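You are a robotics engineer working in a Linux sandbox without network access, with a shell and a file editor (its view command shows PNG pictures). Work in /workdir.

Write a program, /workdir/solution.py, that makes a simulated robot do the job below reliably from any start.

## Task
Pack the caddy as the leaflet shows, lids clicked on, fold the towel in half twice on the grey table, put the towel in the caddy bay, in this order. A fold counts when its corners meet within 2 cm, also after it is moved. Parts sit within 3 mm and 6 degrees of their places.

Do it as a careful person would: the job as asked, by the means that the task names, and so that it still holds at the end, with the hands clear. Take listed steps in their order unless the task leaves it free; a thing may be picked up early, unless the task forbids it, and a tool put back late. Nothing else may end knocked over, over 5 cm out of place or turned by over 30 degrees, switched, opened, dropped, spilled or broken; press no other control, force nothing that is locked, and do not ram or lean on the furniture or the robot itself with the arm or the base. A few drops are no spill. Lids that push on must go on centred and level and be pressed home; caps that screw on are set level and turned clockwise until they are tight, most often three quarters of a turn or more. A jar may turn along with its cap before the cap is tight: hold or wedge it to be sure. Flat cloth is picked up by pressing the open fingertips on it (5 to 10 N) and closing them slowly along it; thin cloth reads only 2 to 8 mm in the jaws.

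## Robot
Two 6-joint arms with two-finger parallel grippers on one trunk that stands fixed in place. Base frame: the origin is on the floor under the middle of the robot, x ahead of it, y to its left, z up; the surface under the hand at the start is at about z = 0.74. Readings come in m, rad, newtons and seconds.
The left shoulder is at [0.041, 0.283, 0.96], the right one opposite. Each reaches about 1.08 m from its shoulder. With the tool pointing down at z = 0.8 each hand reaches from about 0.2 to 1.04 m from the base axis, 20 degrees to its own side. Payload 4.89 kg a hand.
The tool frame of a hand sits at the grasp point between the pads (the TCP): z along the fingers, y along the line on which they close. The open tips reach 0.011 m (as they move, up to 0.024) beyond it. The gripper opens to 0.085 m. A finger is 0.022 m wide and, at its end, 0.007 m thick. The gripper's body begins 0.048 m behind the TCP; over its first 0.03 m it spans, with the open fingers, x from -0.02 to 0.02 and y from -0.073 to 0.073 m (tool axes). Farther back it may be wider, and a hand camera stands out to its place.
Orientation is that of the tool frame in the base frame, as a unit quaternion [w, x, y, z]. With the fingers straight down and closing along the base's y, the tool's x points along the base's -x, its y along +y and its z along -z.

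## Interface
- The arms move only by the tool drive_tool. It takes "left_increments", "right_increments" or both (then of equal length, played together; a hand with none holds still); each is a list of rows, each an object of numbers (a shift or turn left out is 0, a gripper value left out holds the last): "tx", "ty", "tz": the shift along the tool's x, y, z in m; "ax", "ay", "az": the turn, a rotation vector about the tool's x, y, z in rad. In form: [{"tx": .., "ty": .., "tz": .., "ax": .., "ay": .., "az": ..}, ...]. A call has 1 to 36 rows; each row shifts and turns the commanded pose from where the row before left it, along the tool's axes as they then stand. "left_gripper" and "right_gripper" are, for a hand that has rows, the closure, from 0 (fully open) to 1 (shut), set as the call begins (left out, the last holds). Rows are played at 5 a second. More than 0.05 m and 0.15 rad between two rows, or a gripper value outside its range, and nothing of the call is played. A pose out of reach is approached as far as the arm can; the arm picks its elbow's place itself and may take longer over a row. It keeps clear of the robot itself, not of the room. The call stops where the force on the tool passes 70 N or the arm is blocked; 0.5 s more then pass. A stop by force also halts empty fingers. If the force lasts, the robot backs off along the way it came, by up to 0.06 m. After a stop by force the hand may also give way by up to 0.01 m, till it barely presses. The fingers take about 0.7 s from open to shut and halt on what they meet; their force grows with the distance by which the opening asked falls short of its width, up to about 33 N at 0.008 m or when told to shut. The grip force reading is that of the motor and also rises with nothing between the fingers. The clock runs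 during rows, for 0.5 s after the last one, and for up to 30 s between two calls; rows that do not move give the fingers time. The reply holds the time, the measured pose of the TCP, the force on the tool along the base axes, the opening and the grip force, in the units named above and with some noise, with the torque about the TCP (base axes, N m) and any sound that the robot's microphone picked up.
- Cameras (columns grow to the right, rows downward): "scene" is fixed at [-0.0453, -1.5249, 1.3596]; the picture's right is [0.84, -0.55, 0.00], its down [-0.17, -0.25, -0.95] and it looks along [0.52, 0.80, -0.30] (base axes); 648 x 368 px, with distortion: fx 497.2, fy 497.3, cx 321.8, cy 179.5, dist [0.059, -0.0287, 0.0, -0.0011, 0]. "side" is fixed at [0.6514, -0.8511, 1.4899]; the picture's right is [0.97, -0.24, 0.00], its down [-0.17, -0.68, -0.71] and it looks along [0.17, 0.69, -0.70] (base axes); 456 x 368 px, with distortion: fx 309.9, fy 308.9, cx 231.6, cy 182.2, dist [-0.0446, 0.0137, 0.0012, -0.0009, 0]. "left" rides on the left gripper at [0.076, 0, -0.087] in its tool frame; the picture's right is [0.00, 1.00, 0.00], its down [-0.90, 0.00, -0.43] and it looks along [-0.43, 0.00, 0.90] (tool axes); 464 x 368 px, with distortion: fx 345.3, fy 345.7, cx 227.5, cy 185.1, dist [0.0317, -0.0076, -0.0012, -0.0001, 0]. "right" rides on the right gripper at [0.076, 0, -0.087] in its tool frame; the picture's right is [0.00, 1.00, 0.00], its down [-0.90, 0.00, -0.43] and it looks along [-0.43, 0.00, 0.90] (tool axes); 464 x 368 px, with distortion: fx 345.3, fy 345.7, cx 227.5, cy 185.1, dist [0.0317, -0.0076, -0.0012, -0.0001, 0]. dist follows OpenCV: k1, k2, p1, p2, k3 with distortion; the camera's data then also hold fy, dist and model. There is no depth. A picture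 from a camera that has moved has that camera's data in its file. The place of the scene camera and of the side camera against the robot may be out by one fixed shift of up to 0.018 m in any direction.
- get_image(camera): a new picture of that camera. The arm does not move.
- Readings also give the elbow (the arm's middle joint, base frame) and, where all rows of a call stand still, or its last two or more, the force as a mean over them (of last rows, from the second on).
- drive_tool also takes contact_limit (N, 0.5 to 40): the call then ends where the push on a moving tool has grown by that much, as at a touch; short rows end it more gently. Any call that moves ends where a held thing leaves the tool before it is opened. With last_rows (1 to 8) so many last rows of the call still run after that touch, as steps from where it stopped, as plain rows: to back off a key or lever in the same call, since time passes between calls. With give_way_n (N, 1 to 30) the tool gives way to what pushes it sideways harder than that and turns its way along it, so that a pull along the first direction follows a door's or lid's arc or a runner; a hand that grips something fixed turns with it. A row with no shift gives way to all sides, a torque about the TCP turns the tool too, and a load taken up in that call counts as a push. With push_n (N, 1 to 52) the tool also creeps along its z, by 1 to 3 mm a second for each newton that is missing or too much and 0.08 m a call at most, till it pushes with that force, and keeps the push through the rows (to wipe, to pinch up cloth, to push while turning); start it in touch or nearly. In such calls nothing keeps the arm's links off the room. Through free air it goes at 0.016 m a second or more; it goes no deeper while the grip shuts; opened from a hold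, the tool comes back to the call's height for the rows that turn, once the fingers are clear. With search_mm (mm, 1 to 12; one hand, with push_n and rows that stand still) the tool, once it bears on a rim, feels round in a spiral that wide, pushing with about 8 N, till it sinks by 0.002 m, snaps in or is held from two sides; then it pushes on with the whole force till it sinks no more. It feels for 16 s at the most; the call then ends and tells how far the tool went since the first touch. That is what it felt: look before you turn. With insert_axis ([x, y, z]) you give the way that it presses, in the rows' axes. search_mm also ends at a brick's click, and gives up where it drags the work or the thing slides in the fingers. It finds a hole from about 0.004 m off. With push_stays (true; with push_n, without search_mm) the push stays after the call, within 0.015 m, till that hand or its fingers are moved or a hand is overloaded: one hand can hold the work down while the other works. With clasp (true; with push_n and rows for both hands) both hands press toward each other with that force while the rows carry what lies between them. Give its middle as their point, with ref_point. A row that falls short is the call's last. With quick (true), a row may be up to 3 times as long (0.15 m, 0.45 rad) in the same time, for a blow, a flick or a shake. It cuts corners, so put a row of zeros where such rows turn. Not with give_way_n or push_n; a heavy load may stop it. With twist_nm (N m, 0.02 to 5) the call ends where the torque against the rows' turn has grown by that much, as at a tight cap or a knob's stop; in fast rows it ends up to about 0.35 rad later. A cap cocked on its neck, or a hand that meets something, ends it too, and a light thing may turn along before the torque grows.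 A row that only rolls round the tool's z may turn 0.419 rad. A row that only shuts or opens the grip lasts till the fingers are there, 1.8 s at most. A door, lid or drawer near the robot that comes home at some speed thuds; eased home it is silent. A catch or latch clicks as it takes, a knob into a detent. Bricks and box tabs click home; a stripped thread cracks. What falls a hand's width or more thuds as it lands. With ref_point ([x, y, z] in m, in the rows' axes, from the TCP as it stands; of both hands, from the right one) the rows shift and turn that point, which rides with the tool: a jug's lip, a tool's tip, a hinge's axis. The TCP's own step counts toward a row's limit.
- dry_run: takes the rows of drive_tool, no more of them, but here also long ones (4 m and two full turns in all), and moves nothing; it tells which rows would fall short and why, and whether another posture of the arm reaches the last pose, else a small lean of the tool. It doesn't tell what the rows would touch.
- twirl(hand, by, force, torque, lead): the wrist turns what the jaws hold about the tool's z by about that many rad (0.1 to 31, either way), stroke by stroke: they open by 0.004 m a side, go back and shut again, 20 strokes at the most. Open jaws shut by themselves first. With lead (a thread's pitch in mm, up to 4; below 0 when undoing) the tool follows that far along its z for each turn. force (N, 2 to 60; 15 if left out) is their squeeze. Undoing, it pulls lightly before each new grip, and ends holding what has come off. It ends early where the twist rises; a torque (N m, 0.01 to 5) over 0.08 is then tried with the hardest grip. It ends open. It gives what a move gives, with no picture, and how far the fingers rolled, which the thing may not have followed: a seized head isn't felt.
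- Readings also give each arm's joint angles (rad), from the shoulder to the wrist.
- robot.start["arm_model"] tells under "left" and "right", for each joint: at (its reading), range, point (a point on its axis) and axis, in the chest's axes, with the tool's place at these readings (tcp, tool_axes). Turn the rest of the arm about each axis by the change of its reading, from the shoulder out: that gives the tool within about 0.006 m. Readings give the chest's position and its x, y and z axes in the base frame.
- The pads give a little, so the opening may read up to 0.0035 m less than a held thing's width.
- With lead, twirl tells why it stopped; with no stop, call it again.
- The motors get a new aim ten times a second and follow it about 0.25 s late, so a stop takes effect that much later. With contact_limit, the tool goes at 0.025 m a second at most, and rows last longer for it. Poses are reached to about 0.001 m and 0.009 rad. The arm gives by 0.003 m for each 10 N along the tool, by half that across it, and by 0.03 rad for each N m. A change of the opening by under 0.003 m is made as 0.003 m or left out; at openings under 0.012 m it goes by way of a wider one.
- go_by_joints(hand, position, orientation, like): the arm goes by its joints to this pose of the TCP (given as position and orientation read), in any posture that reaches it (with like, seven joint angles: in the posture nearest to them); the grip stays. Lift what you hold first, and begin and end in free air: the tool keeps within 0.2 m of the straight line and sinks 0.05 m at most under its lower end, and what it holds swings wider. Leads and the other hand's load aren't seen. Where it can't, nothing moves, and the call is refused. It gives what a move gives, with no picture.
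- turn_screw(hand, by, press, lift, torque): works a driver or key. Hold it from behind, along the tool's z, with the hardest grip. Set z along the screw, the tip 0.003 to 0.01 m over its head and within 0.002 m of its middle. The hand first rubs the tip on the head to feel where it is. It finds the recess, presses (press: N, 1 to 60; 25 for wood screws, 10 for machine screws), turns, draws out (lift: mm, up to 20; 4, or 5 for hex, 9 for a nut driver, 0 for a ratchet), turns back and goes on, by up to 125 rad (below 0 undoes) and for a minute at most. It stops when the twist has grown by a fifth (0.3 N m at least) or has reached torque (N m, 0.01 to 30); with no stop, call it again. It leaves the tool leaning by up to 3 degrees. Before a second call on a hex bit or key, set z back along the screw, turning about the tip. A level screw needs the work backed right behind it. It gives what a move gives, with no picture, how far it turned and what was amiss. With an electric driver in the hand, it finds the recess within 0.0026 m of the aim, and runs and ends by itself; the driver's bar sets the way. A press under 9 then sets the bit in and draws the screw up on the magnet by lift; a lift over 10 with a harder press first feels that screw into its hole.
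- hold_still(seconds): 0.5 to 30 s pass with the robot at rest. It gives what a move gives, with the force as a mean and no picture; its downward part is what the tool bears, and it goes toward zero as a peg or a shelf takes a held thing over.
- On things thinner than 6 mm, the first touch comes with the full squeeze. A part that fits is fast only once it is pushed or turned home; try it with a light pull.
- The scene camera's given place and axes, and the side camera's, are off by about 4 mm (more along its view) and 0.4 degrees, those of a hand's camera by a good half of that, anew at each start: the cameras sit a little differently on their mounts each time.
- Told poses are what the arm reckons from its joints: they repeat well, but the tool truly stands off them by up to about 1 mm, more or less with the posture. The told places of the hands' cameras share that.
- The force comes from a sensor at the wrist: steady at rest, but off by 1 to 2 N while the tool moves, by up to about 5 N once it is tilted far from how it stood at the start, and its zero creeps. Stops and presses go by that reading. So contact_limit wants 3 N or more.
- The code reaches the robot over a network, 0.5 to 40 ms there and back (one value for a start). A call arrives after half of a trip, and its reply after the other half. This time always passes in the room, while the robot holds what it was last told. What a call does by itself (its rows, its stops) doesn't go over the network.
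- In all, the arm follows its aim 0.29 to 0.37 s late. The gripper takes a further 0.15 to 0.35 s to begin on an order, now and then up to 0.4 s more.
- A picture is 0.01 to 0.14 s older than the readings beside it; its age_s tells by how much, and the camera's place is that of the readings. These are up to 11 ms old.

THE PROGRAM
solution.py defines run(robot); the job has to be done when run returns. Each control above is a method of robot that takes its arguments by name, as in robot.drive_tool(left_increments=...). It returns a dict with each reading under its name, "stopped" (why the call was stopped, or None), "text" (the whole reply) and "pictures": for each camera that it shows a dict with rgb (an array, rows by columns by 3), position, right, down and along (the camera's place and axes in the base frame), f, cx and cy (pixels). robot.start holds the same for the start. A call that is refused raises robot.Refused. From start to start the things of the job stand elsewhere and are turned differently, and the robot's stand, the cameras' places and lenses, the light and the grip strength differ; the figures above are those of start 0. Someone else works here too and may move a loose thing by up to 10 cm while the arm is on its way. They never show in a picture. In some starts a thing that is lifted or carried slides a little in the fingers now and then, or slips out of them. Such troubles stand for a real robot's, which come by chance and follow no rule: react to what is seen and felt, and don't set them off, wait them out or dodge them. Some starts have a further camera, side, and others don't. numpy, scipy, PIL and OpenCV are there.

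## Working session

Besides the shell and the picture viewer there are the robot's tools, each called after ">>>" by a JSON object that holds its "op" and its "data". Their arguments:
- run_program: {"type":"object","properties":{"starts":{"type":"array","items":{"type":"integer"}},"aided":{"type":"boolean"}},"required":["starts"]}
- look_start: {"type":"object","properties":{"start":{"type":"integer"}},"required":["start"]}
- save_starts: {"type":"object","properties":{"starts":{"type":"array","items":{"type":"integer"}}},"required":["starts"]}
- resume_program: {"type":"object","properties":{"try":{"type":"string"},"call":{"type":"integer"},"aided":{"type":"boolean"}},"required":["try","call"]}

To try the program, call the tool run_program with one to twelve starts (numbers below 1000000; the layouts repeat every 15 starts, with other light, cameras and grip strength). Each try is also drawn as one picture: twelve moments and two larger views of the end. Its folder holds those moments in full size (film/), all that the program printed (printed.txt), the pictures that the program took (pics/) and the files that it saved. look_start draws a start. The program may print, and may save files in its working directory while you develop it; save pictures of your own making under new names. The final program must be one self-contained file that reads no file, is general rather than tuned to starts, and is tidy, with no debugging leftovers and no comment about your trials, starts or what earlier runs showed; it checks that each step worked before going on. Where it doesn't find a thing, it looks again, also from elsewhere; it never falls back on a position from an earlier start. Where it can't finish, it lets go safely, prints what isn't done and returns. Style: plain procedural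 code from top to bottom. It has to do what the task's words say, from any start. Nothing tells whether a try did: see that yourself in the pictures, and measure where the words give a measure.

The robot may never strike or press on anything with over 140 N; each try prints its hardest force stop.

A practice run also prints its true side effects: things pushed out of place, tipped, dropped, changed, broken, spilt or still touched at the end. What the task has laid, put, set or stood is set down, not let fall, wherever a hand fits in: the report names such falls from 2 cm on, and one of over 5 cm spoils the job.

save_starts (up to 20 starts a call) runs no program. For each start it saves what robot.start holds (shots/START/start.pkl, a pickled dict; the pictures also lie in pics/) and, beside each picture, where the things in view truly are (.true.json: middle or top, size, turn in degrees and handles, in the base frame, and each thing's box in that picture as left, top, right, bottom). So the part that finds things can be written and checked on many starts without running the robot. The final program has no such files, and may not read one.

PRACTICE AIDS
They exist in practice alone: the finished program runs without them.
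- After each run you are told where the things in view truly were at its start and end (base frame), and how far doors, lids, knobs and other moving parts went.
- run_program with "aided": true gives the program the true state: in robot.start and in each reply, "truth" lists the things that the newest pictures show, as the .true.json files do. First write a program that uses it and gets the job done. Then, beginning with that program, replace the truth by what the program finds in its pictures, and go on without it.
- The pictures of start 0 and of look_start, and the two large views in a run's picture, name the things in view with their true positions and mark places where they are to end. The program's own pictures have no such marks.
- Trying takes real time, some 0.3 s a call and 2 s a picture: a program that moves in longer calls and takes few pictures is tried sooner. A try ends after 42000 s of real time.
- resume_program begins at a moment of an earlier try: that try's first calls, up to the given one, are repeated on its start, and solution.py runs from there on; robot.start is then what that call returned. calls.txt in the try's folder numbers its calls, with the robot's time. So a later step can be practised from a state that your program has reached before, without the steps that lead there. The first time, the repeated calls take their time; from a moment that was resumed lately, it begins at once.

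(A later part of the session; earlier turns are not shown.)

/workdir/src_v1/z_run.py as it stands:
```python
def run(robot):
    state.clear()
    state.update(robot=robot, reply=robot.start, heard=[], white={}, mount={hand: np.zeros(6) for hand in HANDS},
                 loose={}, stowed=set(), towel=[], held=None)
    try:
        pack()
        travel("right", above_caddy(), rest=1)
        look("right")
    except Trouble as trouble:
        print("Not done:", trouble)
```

```bash
cd /workdir && sed -n 420,480p src/e_towel.py && cat src/z_run.py src/d3_steps.py && diff src/e_towel.py e_towel_looped.py; cat src/dev.py
```

```text
        low += 0.002
    note("low", low)
    haul({"right": [cloth_pose("right", (state["edge"] + 0.025, y), 0.09, -np.pi / 2, (45 * DEGREE, 0.0)),
                    cloth_pose("right", (state["edge"] + 0.085, y), 0.21, -np.pi / 2),
                    in_bay(max(relative(caddy, (0.7, y))[1], 0.22), 0.22, 0.0)]}, 0.03, 1)
    stops = [(0.19, 0.2, 0.2), (0.1, 0.16, 0.6), (0.03, 0.12, 0.9), (-0.04, low + 0.025, 1.0), (-0.073, low, 1.0)]
    haul({"right": [in_bay(*stop) for stop in stops]}, 0.02, 1)
    peek("in bay")
    state["pinching"] = set()
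    wait(["right"], 1, 0.032)
    move("right", raised(backed(pose_of("right"), 0.05), 0.005), step=0.012)
    view = view_from(pose_at((*placed(caddy, (0.095, -0.09)), 1.06), caddy[2], -20 * DEGREE))
    peek("end", ["right"])
    folded_corners(view, 2, caddy[2] + np.pi / 2, TABLE + 4 * LAYER)
    if np.any(np.abs(relative(caddy, towel_outline(view, TABLE + 4 * LAYER)[0])) > (0.106, 0.146)):
        raise Trouble("the towel hangs over the bay's wall")


def towel_on_table():
    """See where the towel lies, and get it out of the caddy if it is in there; gives the y of its middle."""
    for hand in sorted(HANDS, key=lambda hand: -tips_of(hand)[2]):
        lookout = overview_pose(hand) if hand == "left" else above_caddy()
        move(hand, over(hand, 0.2), lookout, opening=FULL_OPENING, rest=1)
    points = find_towel(look("right"), 0.01)
    if points is not None and np.all(np.abs(relative(state["caddy"], points)) < (0.085, 0.13), axis=1).sum() > 15:
        pull_out(points)
        peek("pulled out")
        return state["middle"] + 0.05
    points = find_towel(look("left"), 0.01)
    if points is None:
        points = search_for("towel", lambda view: find_towel(view, 0.01))
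    return points[:, 1].mean()


def fold_and_stow():
    state["middle"] = y = max(0.02, placed(state["caddy"], [(-0.096, 0.1375), (0.165, 0.1375)])[:, 1].max() + 0.24)
    state.update(towel=[], tried=[])
    x = state["edge"] + 0.03
    for setbacks in range(9):
        try:
            lay_off()
            outline = towel_outline(survey("left", (x, towel_on_table()), 0.48))
            peek("survey", ["left"])
            if setbacks % 3 == 2 or not lies_open(outline[0]):
                spread(*outline)
                if not lies_open(towel_outline(survey("left", (x, y), 0.48))[0]):
                    raise Trouble("the towel doesn't lie open")
            first_fold()
            view = survey("right", (x, y), 0.24)
            peek("fold1", ["right"])
            second_fold(folded_corners(view, 1))
            view = survey("right", (x, y - 0.12), 0.2)
            peek("fold2", ["right"])
            stow_towel(folded_corners(view, 2))
            return
        except Trouble as trouble:
            print("Trying again:", trouble)
    raise Trouble("gave up on the towel after several tries")


# ---------------------------------------------------------------- the job

def stand_clear():
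    move_hands({hand: [over(hand, 0.3)] for hand in HANDS}, step=0.02)


def run(robot):
    state.clear()
    state.update(robot=robot, reply=robot.start, heard="", white={}, mount={hand: np.zeros(6) for hand in HANDS},
                 racked=[], failed=[], filled=[], fallen={}, loose={}, stowed=set(), mouth={}, towel=[], held=None,
                 pinching=set())
    steps = [(take_stock, "finding the caddy and reading the leaflet"), (pack_dividers, "putting in the dividers"),
             (pack_bottles, "putting in the bottles"), (pack_lids, "clicking the lids on"),
             (pack_watch, "putting in the stopwatch"), (fold_and_stow, "folding the towel and laying it in the bay")]
    try:
        while steps:
            steps[0][0]()
            steps.pop(0)
    except Trouble as trouble:
        print("Stopped:", trouble)
        print("Not done:", "; ".join(name for _, name in steps))
        for step in (let_go, lay_off, stand_clear):
            with suppress(Trouble):
                step()
# ---------------------------------------------------------------- packing

def insert_divider(y):
    """Fill the slot at this y of the caddy's row."""
    state["racked"] = racked_dividers()
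    if len(state["racked"] + state["filled"]) < 3 and DIVIDER not in state["fallen"]:
        state["rack"] = search_for("rack", find_rack)
        state["racked"] = racked_dividers()
    while True:
        stray = len(state["racked"] + state["filled"]) < 3 and recover_divider()
        if stray or pick_divider(state["racked"].pop(0)):
            break
    if stray:
        carry(holding_divider(slot(y), 0.088))
    move("right", holding_divider(slot(y), 0.088), holding_divider(slot(y), 0.072), step=0.025, rest=1)
    track_caddy(look("right"))
    if (lower_divider(slot(y), ROW_TOP) > 0.0015 or stray) and not press_divider(slot(y)):
        state["fallen"][DIVIDER] = slot(y)
        raise Trouble("the divider doesn't go home")
    state["filled"].append(y)


def stow_next(things):
    """Stow one of the things: one that has fallen, or else one that is easy to grasp and near the table's edge."""
    things = [thing for thing in things if thing not in state["stowed"]]
    fallen = [thing for thing in things if thing in state["fallen"]]
    seen = [] if fallen or not things else locate(things)
    if things and not seen:
        seen = (fallen or things)[:1]
        stand_up(seen[0])
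    if seen:
        kind, colour = min(seen, key=lambda thing: plan_grasp(thing)[0] + 60 * state["loose"][thing][0])
        if kind == "bottle":
            stow_bottle(colour)
        elif kind == "lid":
            click_lid(colour)
        else:
            stow_watch()


def let_go():
    """Put whatever a hand holds down in a safe place."""
    held = state["held"]
    try:
        if held and "groove" in held:
            move("right", at_height(pose_of("right"), holding_divider(held["groove"], 0.088)[2]),
                 within_reach("right", holding_divider(held["groove"], 0.088), 0.004), step=0.025)
            lower_divider(held["groove"], RACK_TOP)
        elif held and held["thing"] in state["stowed"]:
            release()
        elif held:
            put_down()
    except Trouble:
        if state["held"]:
            feel(held["hand"], at_height(pose_of(held["hand"]), TABLE + 0.02), 4.0)
            release()
            state["fallen"][held["thing"]] = tips_of(held["hand"])


def attempt(step, *arguments, tries=5):
    for _ in range(tries):
        try:
            return step(*arguments)
        except Trouble as trouble:
            print("Trying again:", trouble)
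            let_go()
            travel("left", overview_pose("left"))
            refind_caddy()
    raise Trouble("gave up after several tries")


def take_stock():
    """Find the caddy and the rack, and read the order of the bottles off the leaflet."""
    move_hands({hand: [at_height(pose_of(hand), 1.1), overview_pose(hand)] for hand in HANDS},
               openings=dict.fromkeys(HANDS, FULL_OPENING))
    state["caddy"] = search_for("caddy", find_caddy)
    attempt(calibrate)
    behind = pose_at((*placed(state["caddy"], (0.12, 0.02)), 1.05), 0.0, 15 * DEGREE)
    state["rack"] = search_for("rack", find_rack, [behind])
    reading_pose = pose_at((*placed(state["rack"], (-0.08, -0.06)), 1.03), 0.0, 30 * DEGREE)
    state["order"] = search_for("plan on the leaflet", read_leaflet,
                                [reading_pose, shifted(reading_pose, (0.04, -0.06, 0.0))])
    state["leaflet"] = search_for("leaflet", find_leaflet, [reading_pose, behind])


def pack_dividers():
    for y in (-PITCH, 0.0, PITCH):
        attempt(insert_divider, y)
    state["racked"] = []


def pack_bottles():
    for _ in BOTTLES:
        attempt(stow_next, BOTTLES)


def pack_lids():
    for _ in LIDS:
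        attempt(stow_next, LIDS)
    attempt(centre_bottles)


def pack_watch():
    attempt(stow_next, [WATCH])


262,263c262,267
<     for _ in range(5):
<         pinch("left", tip, way, 45 * DEGREE, BITE)
---
>     for turn in range(6):
>         yaw = wrapped(bearing(way) - np.pi / 2)
>         overturned = abs(yaw) < 145 * DEGREE and (turn > 0 or state["variant"])
>         note("round", turn, round(yaw / DEGREE), overturned)
>         pinch("left", tip, way, yaw if overturned else 45 * DEGREE, BITE)
>         overturned = abs(wrapped(pose_of("left")[5] - yaw)) < 1.0
269c273
<             if tips and 0.228 < length(tips[0] - tips_of("left")[:2]) < 0.27:
---
>             if tips and 0.228 < length(tips[0] - tips_of("left")[:2]) < 0.27 and (overturned or turn > 2):
271c275
<             points, tip = (points, tips[-1]) if tips else trail()
---
>             points, tip = (points, tips[0]) if tips else trail()


# ======== development only
import pickle as _pk, time as _time, sys as _sys, builtins as _bi
np.set_printoptions(precision=4, suppress=True, linewidth=200)
_LOG=open('log.txt','w'); _N=[0,0]
def print(*a):
    t=state.get('reply',{}).get('t',0)
    s=' '.join(('%.4f'%x if isinstance(x,(float,np.floating)) else str(x)) for x in a).replace('np.float64','').replace('np.float32','')
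    _LOG.write('[%6.1f c%d] %s\n'%(t,_N[1],s)); _LOG.flush()
    if s.startswith('Not done'): _bi.print(s)
note=print
def _stack(): 
    f=_sys._getframe(2); o=[]
    while f and f.f_code.co_name!='run':
        if f.f_code.co_name not in('w','attempt','move_hands','follow','drive','<lambda>','stow_next'): o.append(f.f_code.co_name)
        f=f.f_back
    return '<'.join(o[:4])
class _R:
    def __init__(s,r): s.r=r; s.start=r.start; s.Refused=r.Refused
    def drive_tool(s,**k):
        _N[1]+=1; r=s.r.drive_tool(**k)
        ex=[l for l in r['text'].split('\n') if not l.startswith(('left','right','chest','t:'))]
        ex=[l[:260] for l in ex if 'changed by as much as was asked' not in l]
        if ex: state['reply']=r; print('   !',_stack(),ex)
        return r
    def get_image(s,camera):
        _N[1]+=1; r=s.r.get_image(camera=camera); _N[0]+=1
        tag=_stack().split('<'); tag=tag[1] if tag[0]=='look' and len(tag)>1 else tag[0]
        st={k:v for k,v in state.items() if k not in('robot','reply')}
        _pk.dump((r['pictures'][camera],r.get('truth'),{k:v for k,v in state['reply'].items() if k not in('pictures','truth')},st),open('%03d_%s_%s.pkl'%(_N[1],camera,tag),'wb'))
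        state['truth']=r.get('truth')
        return r
    def __getattr__(s,n): return getattr(s.r,n)
def _trace(n,show=True):
    f=globals()[n]
    def w(*a,**k):
        r=f(*a,**k)
        print(n,*[x for x in a if isinstance(x,(str,tuple,float))],'->',r if show else '')
        return r
    w.__name__=n; globals()[n]=w
for _n in ('find_caddy','find_rack','find_dividers','read_leaflet','pick','sight'): _trace(_n)
_cal=calibrate
def calibrate():
    _cal(); print('calibrated',state['caddy'],state['mount']['right']*1000,'edge',state['edge'])
_run=run
def run(robot):
    t=_time.time()
    try: _run(_R(robot))
    except Exception:
        import traceback; print(traceback.format_exc()); raise
    finally: print('wall',_time.time()-t)
def peek(tag,own=()):
    if 'truth' not in state['robot'].start: return
    idle=[h for h in HANDS if tips_of(h)[0]<0.6 and tips_of(h)[2]>0.95 and h not in state['pinching']]
    t=[]
    for cam in list(own)+idle[:1]+['scene']:
        _N[1]+=1; r=state['robot'].r.get_image(camera=cam)
        cv2.imwrite('%03d_%s_%s.png'%(_N[1],cam,tag.replace(' ','')),r['pictures'][cam]['rgb'][:,:,::-1] if cam=='scene' else r['pictures'][cam]['rgb'][::-1,::-1,::-1])
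        t=[x for x in r['truth'] if x['name']=='towel']
        if t and (cam not in own or idle==[] and cam=='x' or cam==own[-1] and tag!='clasped'): break
    if t:
        c=np.array(t[0]['own_corners']); d=np.round(1000*length(c[:,None]-c)[np.triu_indices(4,1)]).astype(int)
        print('PEEK',tag,np.round(1000*(c-[0,0,TABLE])).astype(int).tolist(),'d',d.tolist(),'open',t[0]['lies_open'],'top',round(1000*(t[0]['top_z']-TABLE)),'tips',[np.round(1000*(tips_of(h)-[0,0,TABLE])).astype(int).tolist() for h in HANDS if h in state['pinching']])
    else: print('PEEK',tag,'not seen')

_drv=drive
CAP=[1500]
def drive(*a,**k):
    if state['reply'].get('t',0)>CAP[0]: print('CAP reached'); raise SystemExit
    return _drv(*a,**k)
_dt=fold_and_stow
def fold_and_stow():
    print('PACKED'); CAP[0]=state['reply']['t']+900
    try: _dt()
    except SystemExit: pass
```

```bash
cd /workdir && cat src/b_motion.py && cat src/d2_rescue.py
```

```text
# ---------------------------------------------------------------- moving

def reading(hand, name):
    return np.array(state["reply"][f"{hand}_{name}"], float)


def pose_of(hand):
    w, x, y, z = reading(hand, "orientation")
    return pose_from(reading(hand, "position"), Rotation.from_quat([x, y, z, w]).as_matrix())


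def tips_of(hand):
    return backed(pose_of(hand), -tip_reach(reading(hand, "opening")))[:3]


def row_between(first, second):
    axes = tool_axes(first)
    turn = Rotation.from_matrix(axes.T @ tool_axes(second)).as_rotvec()
    values = [*(axes.T @ (second[:3] - first[:3])), *turn]
    return {name: float(value) for name, value in zip(("tx", "ty", "tz", "ax", "ay", "az"), values)}


def note_slip():
    """Keep in mind where the held thing was lost, and break the step off."""
    held, state["held"] = state["held"], None
    if held["thing"] not in state["stowed"]:
        state["loose"].pop(held["thing"], None)
        state["fallen"][held["thing"]] = tips_of(held["hand"])
    raise Trouble(f"the {name_of(held['thing'])} slipped out of the fingers")


def drive(rows, openings, **options):
    """Play rows for one hand or both; True if they all ran."""
    for hand, opening in openings.items():
        options[hand + "_gripper"] = float(np.clip(1 - opening / FULL_OPENING, 0.0, 1.0))
    for first in range(0, len(next(iter(rows.values()))), 36):
        part = {hand + "_increments": rows[hand][first:first + 36] for hand in rows}
        try:
            state["reply"] = state["robot"].drive_tool(**part, **options)
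        except state["robot"].Refused as refusal:
            raise Trouble(f"a move was refused: {refusal}") from None
        state["heard"] += " ".join(line for line in state["reply"]["text"].splitlines() if line.startswith("heard"))
        if state["held"] and "left the tool" in str(state["reply"]["stopped"]):
            note_slip()
        if state["reply"]["stopped"]:
            return False
    return True


def follow(paths, step=0.045, rest=0, openings=None, **options):
    """Take each hand through its poses, in step with the other; True if nothing stopped them."""
    now = {hand: pose_of(hand) for hand in paths}
    rows = {hand: [] for hand in paths}
    for goals in zip(*paths.values()):
        changes = {hand: goal - now[hand] for hand, goal in zip(paths, goals)}
        count = 1
        for goal, change in zip(goals, changes.values()):
            lean = max(length(goal[3:5]), length((goal - change)[3:5]))
            turn = np.hypot(length(change[3:5]), change[5]) * (1 + 0.12 * lean)
            count = max(count, int(np.ceil(max(length(change[:3]) / step, turn / 0.135))))
        for hand, change in changes.items():
            poses = [now[hand] + change * k / count for k in range(count + 1)]
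            rows[hand] += [row_between(a, b) for a, b in zip(poses, poses[1:])]
            now[hand] = poses[-1]
    rows = {hand: rows[hand] + [{"tx": 0.0}] * rest for hand in rows}
    return drive(rows, openings or {}, **options)


def move_hands(paths, **options):
    """Go through free air and make sure that the hands got there."""
    while not follow(paths, **options):
        if "left the tool" not in state["reply"]["stopped"]:
            raise Trouble("a move was stopped: " + state["reply"]["stopped"])
    for hand, path in paths.items():
        if length(pose_of(hand)[:3] - path[-1][:3]) > 0.02:
            raise Trouble(f"the {hand} hand fell short of its goal")


def move(hand, *poses, opening=None, **options):
    move_hands({hand: poses}, openings={} if opening is None else {hand: opening}, **options)


def settle(hand, pose):
    """Take out what is left between the hand and a pose close by."""
    for _ in range(3):
        if length(pose_of(hand)[:2] - pose[:2]) < 0.00025:
            break
        move(hand, pose, rest=1)


def feel(hand, pose, limit=5.0, step=0.004):
    """Go slowly toward a pose; True if the hand met something on the way."""
    return not follow({hand: [pose]}, step=step, contact_limit=limit)


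def wait(hands, count, opening=None, **options):
    openings = {} if opening is None else {hand: opening for hand in hands}
    return drive({hand: [{"tx": 0.0}] * count for hand in hands}, openings, **options)


def set_jaws(hand, opening):
    wait([hand], 1, opening)
    return float(reading(hand, "opening"))


# ---------------------------------------------------------------- finding what has fallen

def ridges_of(kind):
    """Points along the edges of a thing's hull, each with the normals of the two faces that meet there."""
    hull, ridges = ConvexHull(corners_of(kind)), []
    spacing = np.ptp(hull.points, axis=0).max() / 6
    for face, (corners, neighbours) in enumerate(zip(hull.simplices, hull.neighbors)):
        for k, other in enumerate(neighbours):
            normals = hull.equations[[face, other], :3]
            if face < other and normals[0] @ normals[1] < 0.999:
                a, b = hull.points[np.delete(corners, k)]
                count = int(length(b - a) / spacing + 0.6)
                ridges += [(a + (b - a) * (step + 0.5) / count, *normals) for step in range(count)]
    return np.moveaxis(np.array(ridges), 1, 0)


def looks_like(view, thing):
    """The masks of what surely has a thing's colour, and of what may have it."""
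    if thing[1] in COLOURS:
        return painted(view, thing[1]), painted(view, thing[1], True)
    _, saturation, value = cv2.split(view["hsv"])
    plain = (saturation < 0.25) & (view["clear"] > 0)
    light = value / np.percentile(value[plain], 60)
    if thing == DIVIDER:
        return plain & (light > 1.2), plain & (light > 0.45)
    return plain & (light < 0.6), (light < 0.92) & (painted(view, "blue") == 0)


def past_known(view):
    """The view without the bottles and dividers that are known to stand in it."""
    divider = corners_of("divider") * (1.04, 1.8, 1.03) + (0.0, 0.0, CADDY_FLOOR + DIVIDER_HEIGHT / 2)
    return past(past_bottles(view), [placed(place, divider) for place in state["racked"] + filled_slots()])


def outline_match(views, ridges, lies, blur):
    """For each lie, the share of the outline that has the thing's colour inside and another one outside."""
    points, *normals = ridges
    scores, counts = np.zeros((2, len(lies)))
    for view in views:
        eyes = ((camera(view)[0] - lies[:, :3, 3])[:, None] @ lies[:, :3, :3])[:, 0]
        first, second = (eyes @ normal.T - (points * normal).sum(1) for normal in normals)
        which, ridge = np.nonzero(first * second < 0)
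        outward = unit(normals[0][ridge] * np.abs(second[which, ridge, None])
                       + normals[1][ridge] * np.abs(first[which, ridge, None]))
        sides = []
        for way in (-blur, blur):
            spots = np.einsum("nij,nj->ni", lies[which, :3, :3], points[ridge] + way * outward) + lies[which, :3, 3]
            columns, rows = np.clip(project(view, spots) + 0.5, 0, np.subtract(view["size"], 1)).astype(int).T
            sides.append(view["looks"][rows, columns])
        inner, outer = sides
        match = inner[:, 3] * np.maximum(np.tanh(length(inner[:, :3] - outer[:, :3]) / 0.3)
                                         * (1 - 0.3 * outer[:, 3]), 0.1)
        shown = inner[:, 4] * outer[:, 4]
        scores += np.bincount(which, match * shown + 0.03 * (1 - shown), len(lies))
        counts += np.bincount(which, shown + 0.1 * (1 - shown), len(lies))
    return scores / counts


def likely_middles(views, thing, around, reach, random):
    """Points around a spot of the table, drawn where the views agree on a thing's colour and nothing known stands."""
    grid = table_grid(0.008).reshape(-1, 2)
    grid = grid[(length(grid - around[:2]) < reach) & ~under_leaflet(grid) & (grid[:, 0] > state["edge"])]
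    blocks = obstacles(thing)
    tops = np.where(beside(blocks, grid) < 0.045, blocks[:, 6], TABLE).max(1)
    tops += corners_of(thing[0]).max() + 0.005
    points = np.concatenate([np.c_[grid, np.full(len(grid), z)][z < tops] for z in TABLE + np.arange(0.002, 0.2, 0.01)])
    points = points[np.all((beside(blocks, points) > 0.006) | (points[:, 2:] > blocks[:, 6]), axis=1)]
    votes, shown = np.zeros((2, len(points)))
    for view in views:
        columns, rows = np.clip(project(view, points), 0, np.subtract(view["size"], 1)).astype(int).T
        pixels = np.moveaxis(np.indices(view["size"]), 0, -1).swapaxes(0, 1)
        clear = view["clear"] * ~under_leaflet(on_level(view, pixels, TABLE), 0.004)
        near = disc_mean(looks_like(view, thing)[0] * clear, 12)
        votes += (np.minimum(6 * near, 0.9 + 0.1 * near) * clear)[rows, columns]
        shown += clear[rows, columns]
    weights = (votes / (shown + 0.7)) ** 12 + 1e-30
    return random.choice(points, 30000, p=weights / weights.sum())


def top_signs(views, thing, lie):
    """How plainly the views show what marks a thing's top: a spout, a display or two bevelled corners."""
    if thing[0] == "bottle":
        return 0.0
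    marks = {"lid": [(0.0, 0.0, 0.011)], "divider": [(-0.027, 0.0, 0.033), (0.027, 0.0, 0.033)],
             "stopwatch": [(DISPLAY_X + x, y, 0.01) for x in (-0.006, 0.006) for y in (-0.01, 0.0, 0.01)]}[thing[0]]
    signs = 0.0
    for view in views:
        facing = unit(camera(view)[0] - lie[:3, 3]) @ lie[:3, :3]
        looks = sample(view["looks"], project(view, lying_points(lie, np.array([(0.0, 0.0, 0.0), *marks]))))
        if thing == DIVIDER:
            signs += abs(facing[1]) * (np.minimum(length(looks[1:, :3] - looks[0, :3]), 0.4) - 0.2) @ looks[1:, 4]
        elif facing[2] > 0.2:
            signs += 0.6 - looks[1:, 3].mean()
    return signs


def best_lie(views, thing, around, reach):
    """Search for the lie whose outline fits the views best; gives it and how well it fits."""
    random, ridges = np.random.default_rng(0), ridges_of(thing[0])
    views = [past_known(view) for view in views]
    for view in views:
        colours = np.log(cv2.GaussianBlur(view["rgb"], (0, 0), 0.8) + 8)
        view["looks"] = np.dstack([colours, looks_like(view, thing)[1], view["clear"]]).astype(np.float32)

    def scores_of(lies, blur):
        free = (lies[:, 2, :3] @ corners_of(thing[0]).T).min(1) + lies[:, 2, 3] > TABLE - 0.002 - blur
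        return free * np.concatenate([outline_match(views, ridges, part, blur)
                                      for part in np.array_split(lies, len(lies) // 1000 + 1)])

    middles = likely_middles(views, thing, around, reach, random)
    lies = lie_of(Rotation.from_quat(random.normal(size=(len(middles), 4))).as_matrix(), middles)
    scores = scores_of(lies, 0.007)
    for count, blur in ((400, 0.006), (150, 0.0045), (60, 0.003), (20, 0.002), (6, 0.0015), (3, 0.0012)):
        lies = lies[np.argsort(-scores)[:count]]
        if count <= 20:
            lies = np.array([max(lie, lie @ UPSIDE_DOWN, key=lambda way: top_signs(views, thing, way)) for lie in lies])
        tries = max(10, 1200 // count)
        for _ in range(5):
            trials = np.repeat(lies, tries, 0)
            sizes = blur * (np.arange(len(trials)) % tries > 0)[:, None] * random.uniform(0.2, 1.0, (len(trials), 1))
            turns, shifts = random.normal(size=(2, len(trials), 3)) * sizes
            trials = lie_of(Rotation.from_rotvec(35 * turns).as_matrix() @ trials[:, :3, :3], trials[:, :3, 3] + shifts)
            table = scores_of(trials, blur).reshape(count, tries)
            lies, scores = trials[np.arange(count) * tries + table.argmax(1)], table.max(1)
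    return lies[np.argmax(scores)], scores.max()


def at_rest(thing, lie):
    """A lie put flat or on the ground if it nearly is, and for a round thing with its y axis level."""
    lie, corners = lie.copy(), corners_of(thing[0])
    thin = np.argmin(corners.max(0))
    if thing[0] != "bottle" and lie[2, 3] < ground(lie[:, 3]) + corners[:, thin].max() + 0.006:
        lie[:3, :3] = Rotation.align_vectors((0.0, 0.0, lie[2, thin]), lie[:3, thin])[0].as_matrix() @ lie[:3, :3]
    elif thing[0] in ("bottle", "lid"):
        lie[:3, 1] = unit(np.cross((0.0, 0.0, 1.0), lie[:3, 2]))
        lie[:3, 0] = np.cross(lie[:3, 1], lie[:3, 2])
    gap = lying_points(lie, corners)[:, 2].min() - ground(lie[:, 3])
    lie[2, 3] -= gap * (gap < 0.006)
    return lie


def seen_upright(views, thing, lie):
    """The place of a bottle or the stopwatch if it is also seen to stand as usual about where its lie is."""
    places = []
    if thing[0] == "bottle":
        places = [find_round(views, *thing)]
    elif thing == WATCH and lie[2, 3] < ground(lie[:, 3]) + WATCH_HEIGHT:
        places = [find_watch(view, ground(lie[:, 3])) for view in views[1::2]]
    return next((place for place in places if place is not None and length(place[:2] - lie[:2, 3]) < 0.008), None)


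def find_fallen(thing):
    """How a thing lies, seen from five sides: where it was lost, or else where the lookouts show it."""
    point = state["fallen"].setdefault(thing, state["loose"].get(thing))
    state["loose"].pop(thing, None)
    make_way("right")
    for _ in range(4):
        if point is None:
            reach = {"divider": 0.2, "stopwatch": 0.35}.get(thing[0], 1.0)
            point = best_lie([view_from(pose) for pose in lookouts()[1:5]], thing, slot(0.0), reach)[0][:3, 3]
        sides = [tips_at((*point[:2], TABLE + 0.03), yaw * DEGREE, tilt * DEGREE, FULL_OPENING)
                 for yaw, tilt in ((-90, 20), (-60, -10), (0, 22), (60, -10), (90, 20))]
        views = [view_from(backed(pose, 0.21)) for pose in sides]
        lie, score = best_lie(views, thing, point, 0.12)
        place = seen_upright(views, thing, lie)
        if place is not None:
            return upright_lie(thing, place)
        note("lie", thing, round(score, 2), lie[:3, 3], "axes", lie[:3, 2], lie[:3, 1])
        if score > 0.54 and length(lie[:2, 3] - point[:2]) < 0.05:
            state["fallen"][thing] = lie[:3, 3]
            return at_rest(thing, lie)
        point = lie[:3, 3] if score > 0.54 else None
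    state["fallen"][thing] = None
    raise Trouble(f"can't find the {name_of(thing)}")


# ---------------------------------------------------------------- picking up what has fallen

def holds_on(kind):
    """Where the fingers can close on a thing: a point, a line and a width in its own frame, and the tips' depth."""
    x, y, z = np.eye(3)
    around = [np.array([*heading(angle * DEGREE), 0.0]) for angle in range(10, 180, 20)]
    if kind == "bottle":
        heights = ((0.066, NECK), (0.038, 0.056), (0.015, 0.052), (-0.015, 0.056), (-0.05, 0.056))
        return [(height * z, line, width, 0.008) for height, width in heights for line in around]
    if kind == "lid":
        return [(0 * z, line, LID_WIDTH, depth) for line in around for depth in (0.009, 0.004)]
    if kind == "stopwatch":
        holds = [(0.008 * x, y, WATCH_WIDTH), (0 * x, z, WATCH_HEIGHT), (0 * x, x, WATCH_LENGTH)]
        return [(*hold, depth) for hold in holds for depth in (0.007, 0.002)]
    return [((DIVIDER_HEIGHT / 2 - DIVIDER_GRIP) * z, y, 0.003, 0.0), (0 * z, y, 0.003, -0.016),
            (0 * z, y, 0.003, -0.026), (-0.005 * z, x, 0.063, 0.0015), (0 * z, z, DIVIDER_HEIGHT, 0.0015)]


def grasps_on(thing, lie):
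    """The poses, openings and widths that grip a lying thing with the fingers off the ground and the palm off it."""
    half = np.abs(corners_of(thing[0])).max(0)
    for point, line, width, depth in holds_on(thing[0]):
        opening = min(width + 0.014, FULL_OPENING)
        first = unit(np.cross(line, (0.0, 0.0, 1.0) if line[2] == 0 else (1.0, 0.0, 0.0)))
        ways = Rotation.from_rotvec(np.outer(np.arange(0, 360, 10) * DEGREE, line)).apply(first)
        for way in ways[(ways @ lie[2, :3] < 0.1) & (ways @ point < 0.008 * (length(point) < 0.01) + 1e-6)]:
            for closing in (line, -line):
                axes = lie[:3, :3] @ np.array([np.cross(closing, way), closing, way]).T
                pose = pose_from(lying_points(lie, point + (depth - tip_reach(width)) * way), axes)
                balls = hand_balls(width)
                points = pose[:3] + balls[:, :3] @ axes.T
                apart = length(np.maximum(np.abs((points - lie[:3, 3]) @ lie[:3, :3]) - half, 0.0)) - balls[:, 3]
                sunk = 0.0035 - off_table(points[-8:] - (0, 0, ground(pose) - TABLE)).min()
                if apart[:6].min() > 0 and sunk < 0.0025:
                    yield raised(pose, max(sunk, 0.0)), opening, width


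def fits_slot(hand, grip, width):
    """Whether a divider can go into the row in this grip."""
    tips = lying_points(np.linalg.inv(grip), np.array([0.0, 0.0, tip_reach(width)]))
    return (hand == "right" and width < 0.01 and length(tips - (0.0, 0.0, DIVIDER_HEIGHT / 2 - DIVIDER_GRIP)) < 0.0005
            and -11 * DEGREE < tilt_in(grip) < 41 * DEGREE)


def free_grasps(thing, grasps):
    """Those grasps for which a hand has the reach and the room, each with that hand and what it has to spare."""
    blocks = obstacles(thing)
    for pose, opening, width in grasps:
        for hand in ["right"] if thing == DIVIDER else HANDS:
            spare = min(spare_reach(hand, way) for way in (pose, backed(pose, 0.045), raised(pose, 0.05)))
            if spare > 0.005 and abs(pose[5]) < 170 * DEGREE:
                room = min(clearance(blocks, hand, backed(pose, back), opening) for back in (0.0, 0.025, 0.05))
                if room > 0.0005:
                    yield hand, pose, opening, width, spare, room


def plan_rescue(thing, lie):
    """The hand, pose, opening and width of the free grasp that brings a fallen thing nearest to upright, or None."""
    plans = []
    for hand, pose, opening, width, spare, room in free_grasps(thing, grasps_on(thing, lie)):
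        grip, tilt = in_tool(pose, lie), length(pose[3:5])
        direct = thing == DIVIDER and fits_slot(hand, grip, width)
        if direct or tilt < 70 * DEGREE:
            low, off = lowering(thing, grip, opening)
            topples = max(0.0, off - (3 if thing[0] == "bottle" else 45) * DEGREE)
            turns = abs(tilt_in(grip)) - 4.0 if direct else off + 4 * topples + length(low[3:5])
            cost = (turns + tilt + 0.25 * abs(pose[5] - outward_yaw(hand, pose)) + 0.2 * (hand == "left")
                    + 40 * max(0.0, 0.016 - spare) + 80 * max(0.0, 0.01 - room) + 0.5 * (width > 0.0635)
                    + 30 * (thing[0] != "bottle") * (grip[2, 3] - tip_reach(width))
                    + sum(length(pose - failed) < 0.3 for failed in state["failed"]))
            plans.append((cost, hand, pose, opening, width))
    return min(plans, key=lambda plan: plan[0])[1:] if plans else None


def plan_drag(thing, lie):
    """The shortest free way along the ground to where a thing can be gripped; else a way toward open space."""
    blocks, corners = obstacles(thing), lying_points(lie, corners_of(thing[0]))
    grasps = [grasp for grasp in grasps_on(thing, lie) if length(grasp[0][3:5]) < 25 * DEGREE]
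    grasps, ways = grasps[::len(grasps) // 16 + 1], []
    for far, angle in product((0.02, 0.04, 0.06, 0.09, 0.12), range(0, 360, 20)):
        shift = np.array([*(far * heading(angle * DEGREE)), 0.0])
        gaps = np.array([beside(blocks, corners + share * shift).min(1) for share in np.linspace(0.0, 1.0, 9)])
        if gaps[1:].min() > min(gaps[0].min(), 0.0) - 0.002 and (corners + shift)[:, 0].min() > state["edge"]:
            moved = [(shifted(pose, shift), *rest) for pose, *rest in grasps]
            rooms = [grasp[-1] for grasp in free_grasps(thing, moved)]
            if max(rooms, default=0.0) > 0.005:
                return shift
            ways.append((np.minimum(gaps[-1], 0.03).mean() - 0.1 * abs(lie[0, 3] + shift[0] - 0.78), shift))
    return max(ways, key=lambda way: way[0], default=(0.0, np.array([-0.02, 0.0, 0.0])))[1]


def drag(thing, lie):
    """Slide a thing that can't be gripped where it lies, with the shut fingers on its top."""
    blocks, shift, hand = obstacles(thing), plan_drag(thing, lie), "right" if lie[1, 3] < 0.1 else "left"
    poses = [cloth_pose(hand, lie[:, 3], lie[2, 3] - TABLE, yaw * DEGREE, opening=0.0) for yaw in range(-90, 91, 30)]
    pose = max(poses, key=lambda pose: min(clearance(blocks, hand, shifted(raised(pose, 0.01), way), 0.0)
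                                           for way in (0 * shift, shift)))
    make_way(hand)
    travel(hand, raised(pose, 0.08), opening=0.0, rest=3)
    if feel(hand, raised(pose, -0.004), 4.0):
        follow({hand: [shifted(pose_of(hand), shift)]}, step=0.005, push_n=4)
        state["fallen"][thing] = lie[:3, 3] + shift


def seize(thing, lie, plan):
    hand, grasp, opening, width = plan
    note("seize", plan, "off", lowering(thing, in_tool(grasp, lie), opening))
    make_way(hand)
    state["failed"].append(grasp)
    travel(hand, backed(grasp, 0.045), opening=opening, rest=1)
    take_hold(hand, thing, lie, grasp, opening, width)
    state["failed"].clear()


def stand_up(thing):
    """Find a bottle, a lid or the stopwatch, however it lies, and see to it that it stands upright."""
    for _ in range(5):
        lie = find_fallen(thing)
        if lie[2, 2] > np.cos(8 * DEGREE) and lie[2, 3] < ground(lie[:, 3]) + MIDDLE[thing[0]] + 0.005:
            del state["fallen"][thing]
            state["loose"][thing] = np.array([*lie[:2, 3], bearing(lie[:, 0]) * (thing == WATCH)])
            return
        plan = plan_rescue(thing, lie)
        if plan:
            seize(thing, lie, plan)
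            put_down()
        else:
            drag(thing, lie)
    raise Trouble(f"can't stand the {name_of(thing)} up")


def straightened(lie):
    """A leaning divider's lie once the fingers have swung it toward plumb about its upper edge."""
    corners, normal = lying_points(lie, corners_of("divider")), lie[:3, 1]
    top = corners[corners[:, 2] > corners[:, 2].max() - 0.01].mean(0)
    turn = Rotation.from_rotvec(np.clip(np.arcsin(normal[2]), -0.4, 0.4) * unit(np.cross((0.0, 0.0, 1.0), normal)))
    return lie_of(turn.as_matrix() @ lie[:3, :3], top + turn.apply(lie[:3, 3] - top))


def recover_divider():
    """Take a stray divider so that it can go into the row; False if those in the rack have to go first."""
    if not state["loose"]:
        locate([])
    for _ in range(6):
        lie = find_fallen(DIVIDER)
        plan = plan_rescue(DIVIDER, lie)
        if not plan and abs(lie[2, 1]) < 0.7:
            lie = straightened(lie)
            plan = plan_rescue(DIVIDER, lie)
        if plan:
            seize(DIVIDER, lie, plan)
            if fits_slot(*(state["held"][key] for key in ("hand", "grip", "width"))):
                return True
            put_down()
        elif state["racked"]:
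            return False
        else:
            drag(DIVIDER, lie)
    raise Trouble("can't get a good grip on a stray divider")
```

```bash
cd /workdir && diff src/e_towel.py e_towel_turnover.py; ls runs | tail -60; grep -n "BITE\|HEM_\|OVERHANG\|LAYER\|AJAR\|ROLLS\|LEVEL\|DIAGONAL\|TOWEL_" src/a_head.py
```

```text
317a318,342
> def take_near_hem():
>     corners = overhanging_corners()
>     take_hem({hand: corners[hand] - (0.0, SIDE[hand] * HEM_INSET) for hand in HANDS}, ROLLS, 0.065)
> 
> 
> def draw_out(hems, height):
>     """Drape the towel by the hem in the hands, which turns it over; its other hem comes to lie at the x's given."""
>     drape(TOWEL_WIDTH - 2 * HEM_INSET, TOWEL_LENGTH - HEM_DEPTH - 0.008, state["middle"], (-90, 90), hems, height)
> 
> 
> def turn_over():
>     """A pinch leaves a corner creased. Turn the towel over, so that the creases will point into the fold.
> 
>     The one corner that has none yet ends on top; it gets one, which holds it down on the others.
>     """
>     hem = state["edge"] - OVERHANG - 0.004
>     take_near_hem()
>     draw_out((hem, hem), 0.025)
>     unpinch(HANDS, (0.025, 0.0, 0.025))
>     peek("turned")
>     tip = np.array([hem + TOWEL_LENGTH - 0.01, state["middle"] + TOWEL_WIDTH / 2])
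>     pinch("left", tip, heading(-135 * DEGREE), -45 * DEGREE, BITE)
>     unpinch(["left"])
> 
> 
320d344
<     corners = overhanging_corners()
322c346
<     take_hem({hand: corners[hand] - (0.0, SIDE[hand] * HEM_INSET) for hand in HANDS}, ROLLS, 0.065)
---
>     take_near_hem()
325c349
<         drape(span, TOWEL_LENGTH - HEM_DEPTH - 0.008, y, (-90, 90), edge - OVERHANG + 0.008 + longer, 0.035)
---
>         draw_out(edge - OVERHANG + 0.008 + longer, 0.035)
341c365
<     y, xs = right[1] + TOWEL_WIDTH / 2 + 0.001, lower[:, 0] + 0.002 - np.clip(longer, -0.008, 0.008)
---
>     y, xs = right[1] + TOWEL_WIDTH / 2 + 0.001, lower[:, 0] + 0.002 + 0.006 * state["variant"] - np.clip(longer, -0.008, 0.008)
466a491
>                 turn_over()
025_start128
025_start130
025_start131
026_start132
026_start133
026_start134
026_start135
026_start136
026_start137
026_start138
026_start139
026_start140
026_start141
026_start142
026_start143
027_start134
028_start135
029_start135
030_start135
031_start135
032_start135
033_start144
033_start145
033_start146
033_start147
033_start148
033_start149
033_start150
033_start151
033_start152
033_start153
033_start154
033_start155
034_start153
035_start1
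035_start16
035_start18
035_start19
035_start23
035_start3
035_start31
035_start33
035_start34
035_start38
035_start4
035_start8
036_start31
037_start31
038_start121
038_start123
038_start124
038_start128
038_start16
038_start18
038_start19
038_start31
038_start33
038_start34
038_start4
038_start8
48:TOWEL_LENGTH, TOWEL_WIDTH, LAYER = 0.414, 0.274, 0.005
49:DIAGONAL = np.hypot(TOWEL_LENGTH, TOWEL_WIDTH)
54:LEVEL = 68 * DEGREE
55:ROLLS = {"left": -np.pi / 2, "right": np.pi / 2}
56:OVERHANG, HEM_DEPTH, HEM_INSET, AJAR = 0.019, 0.026, 0.034, 0.028
57:BITE = 0.038
```

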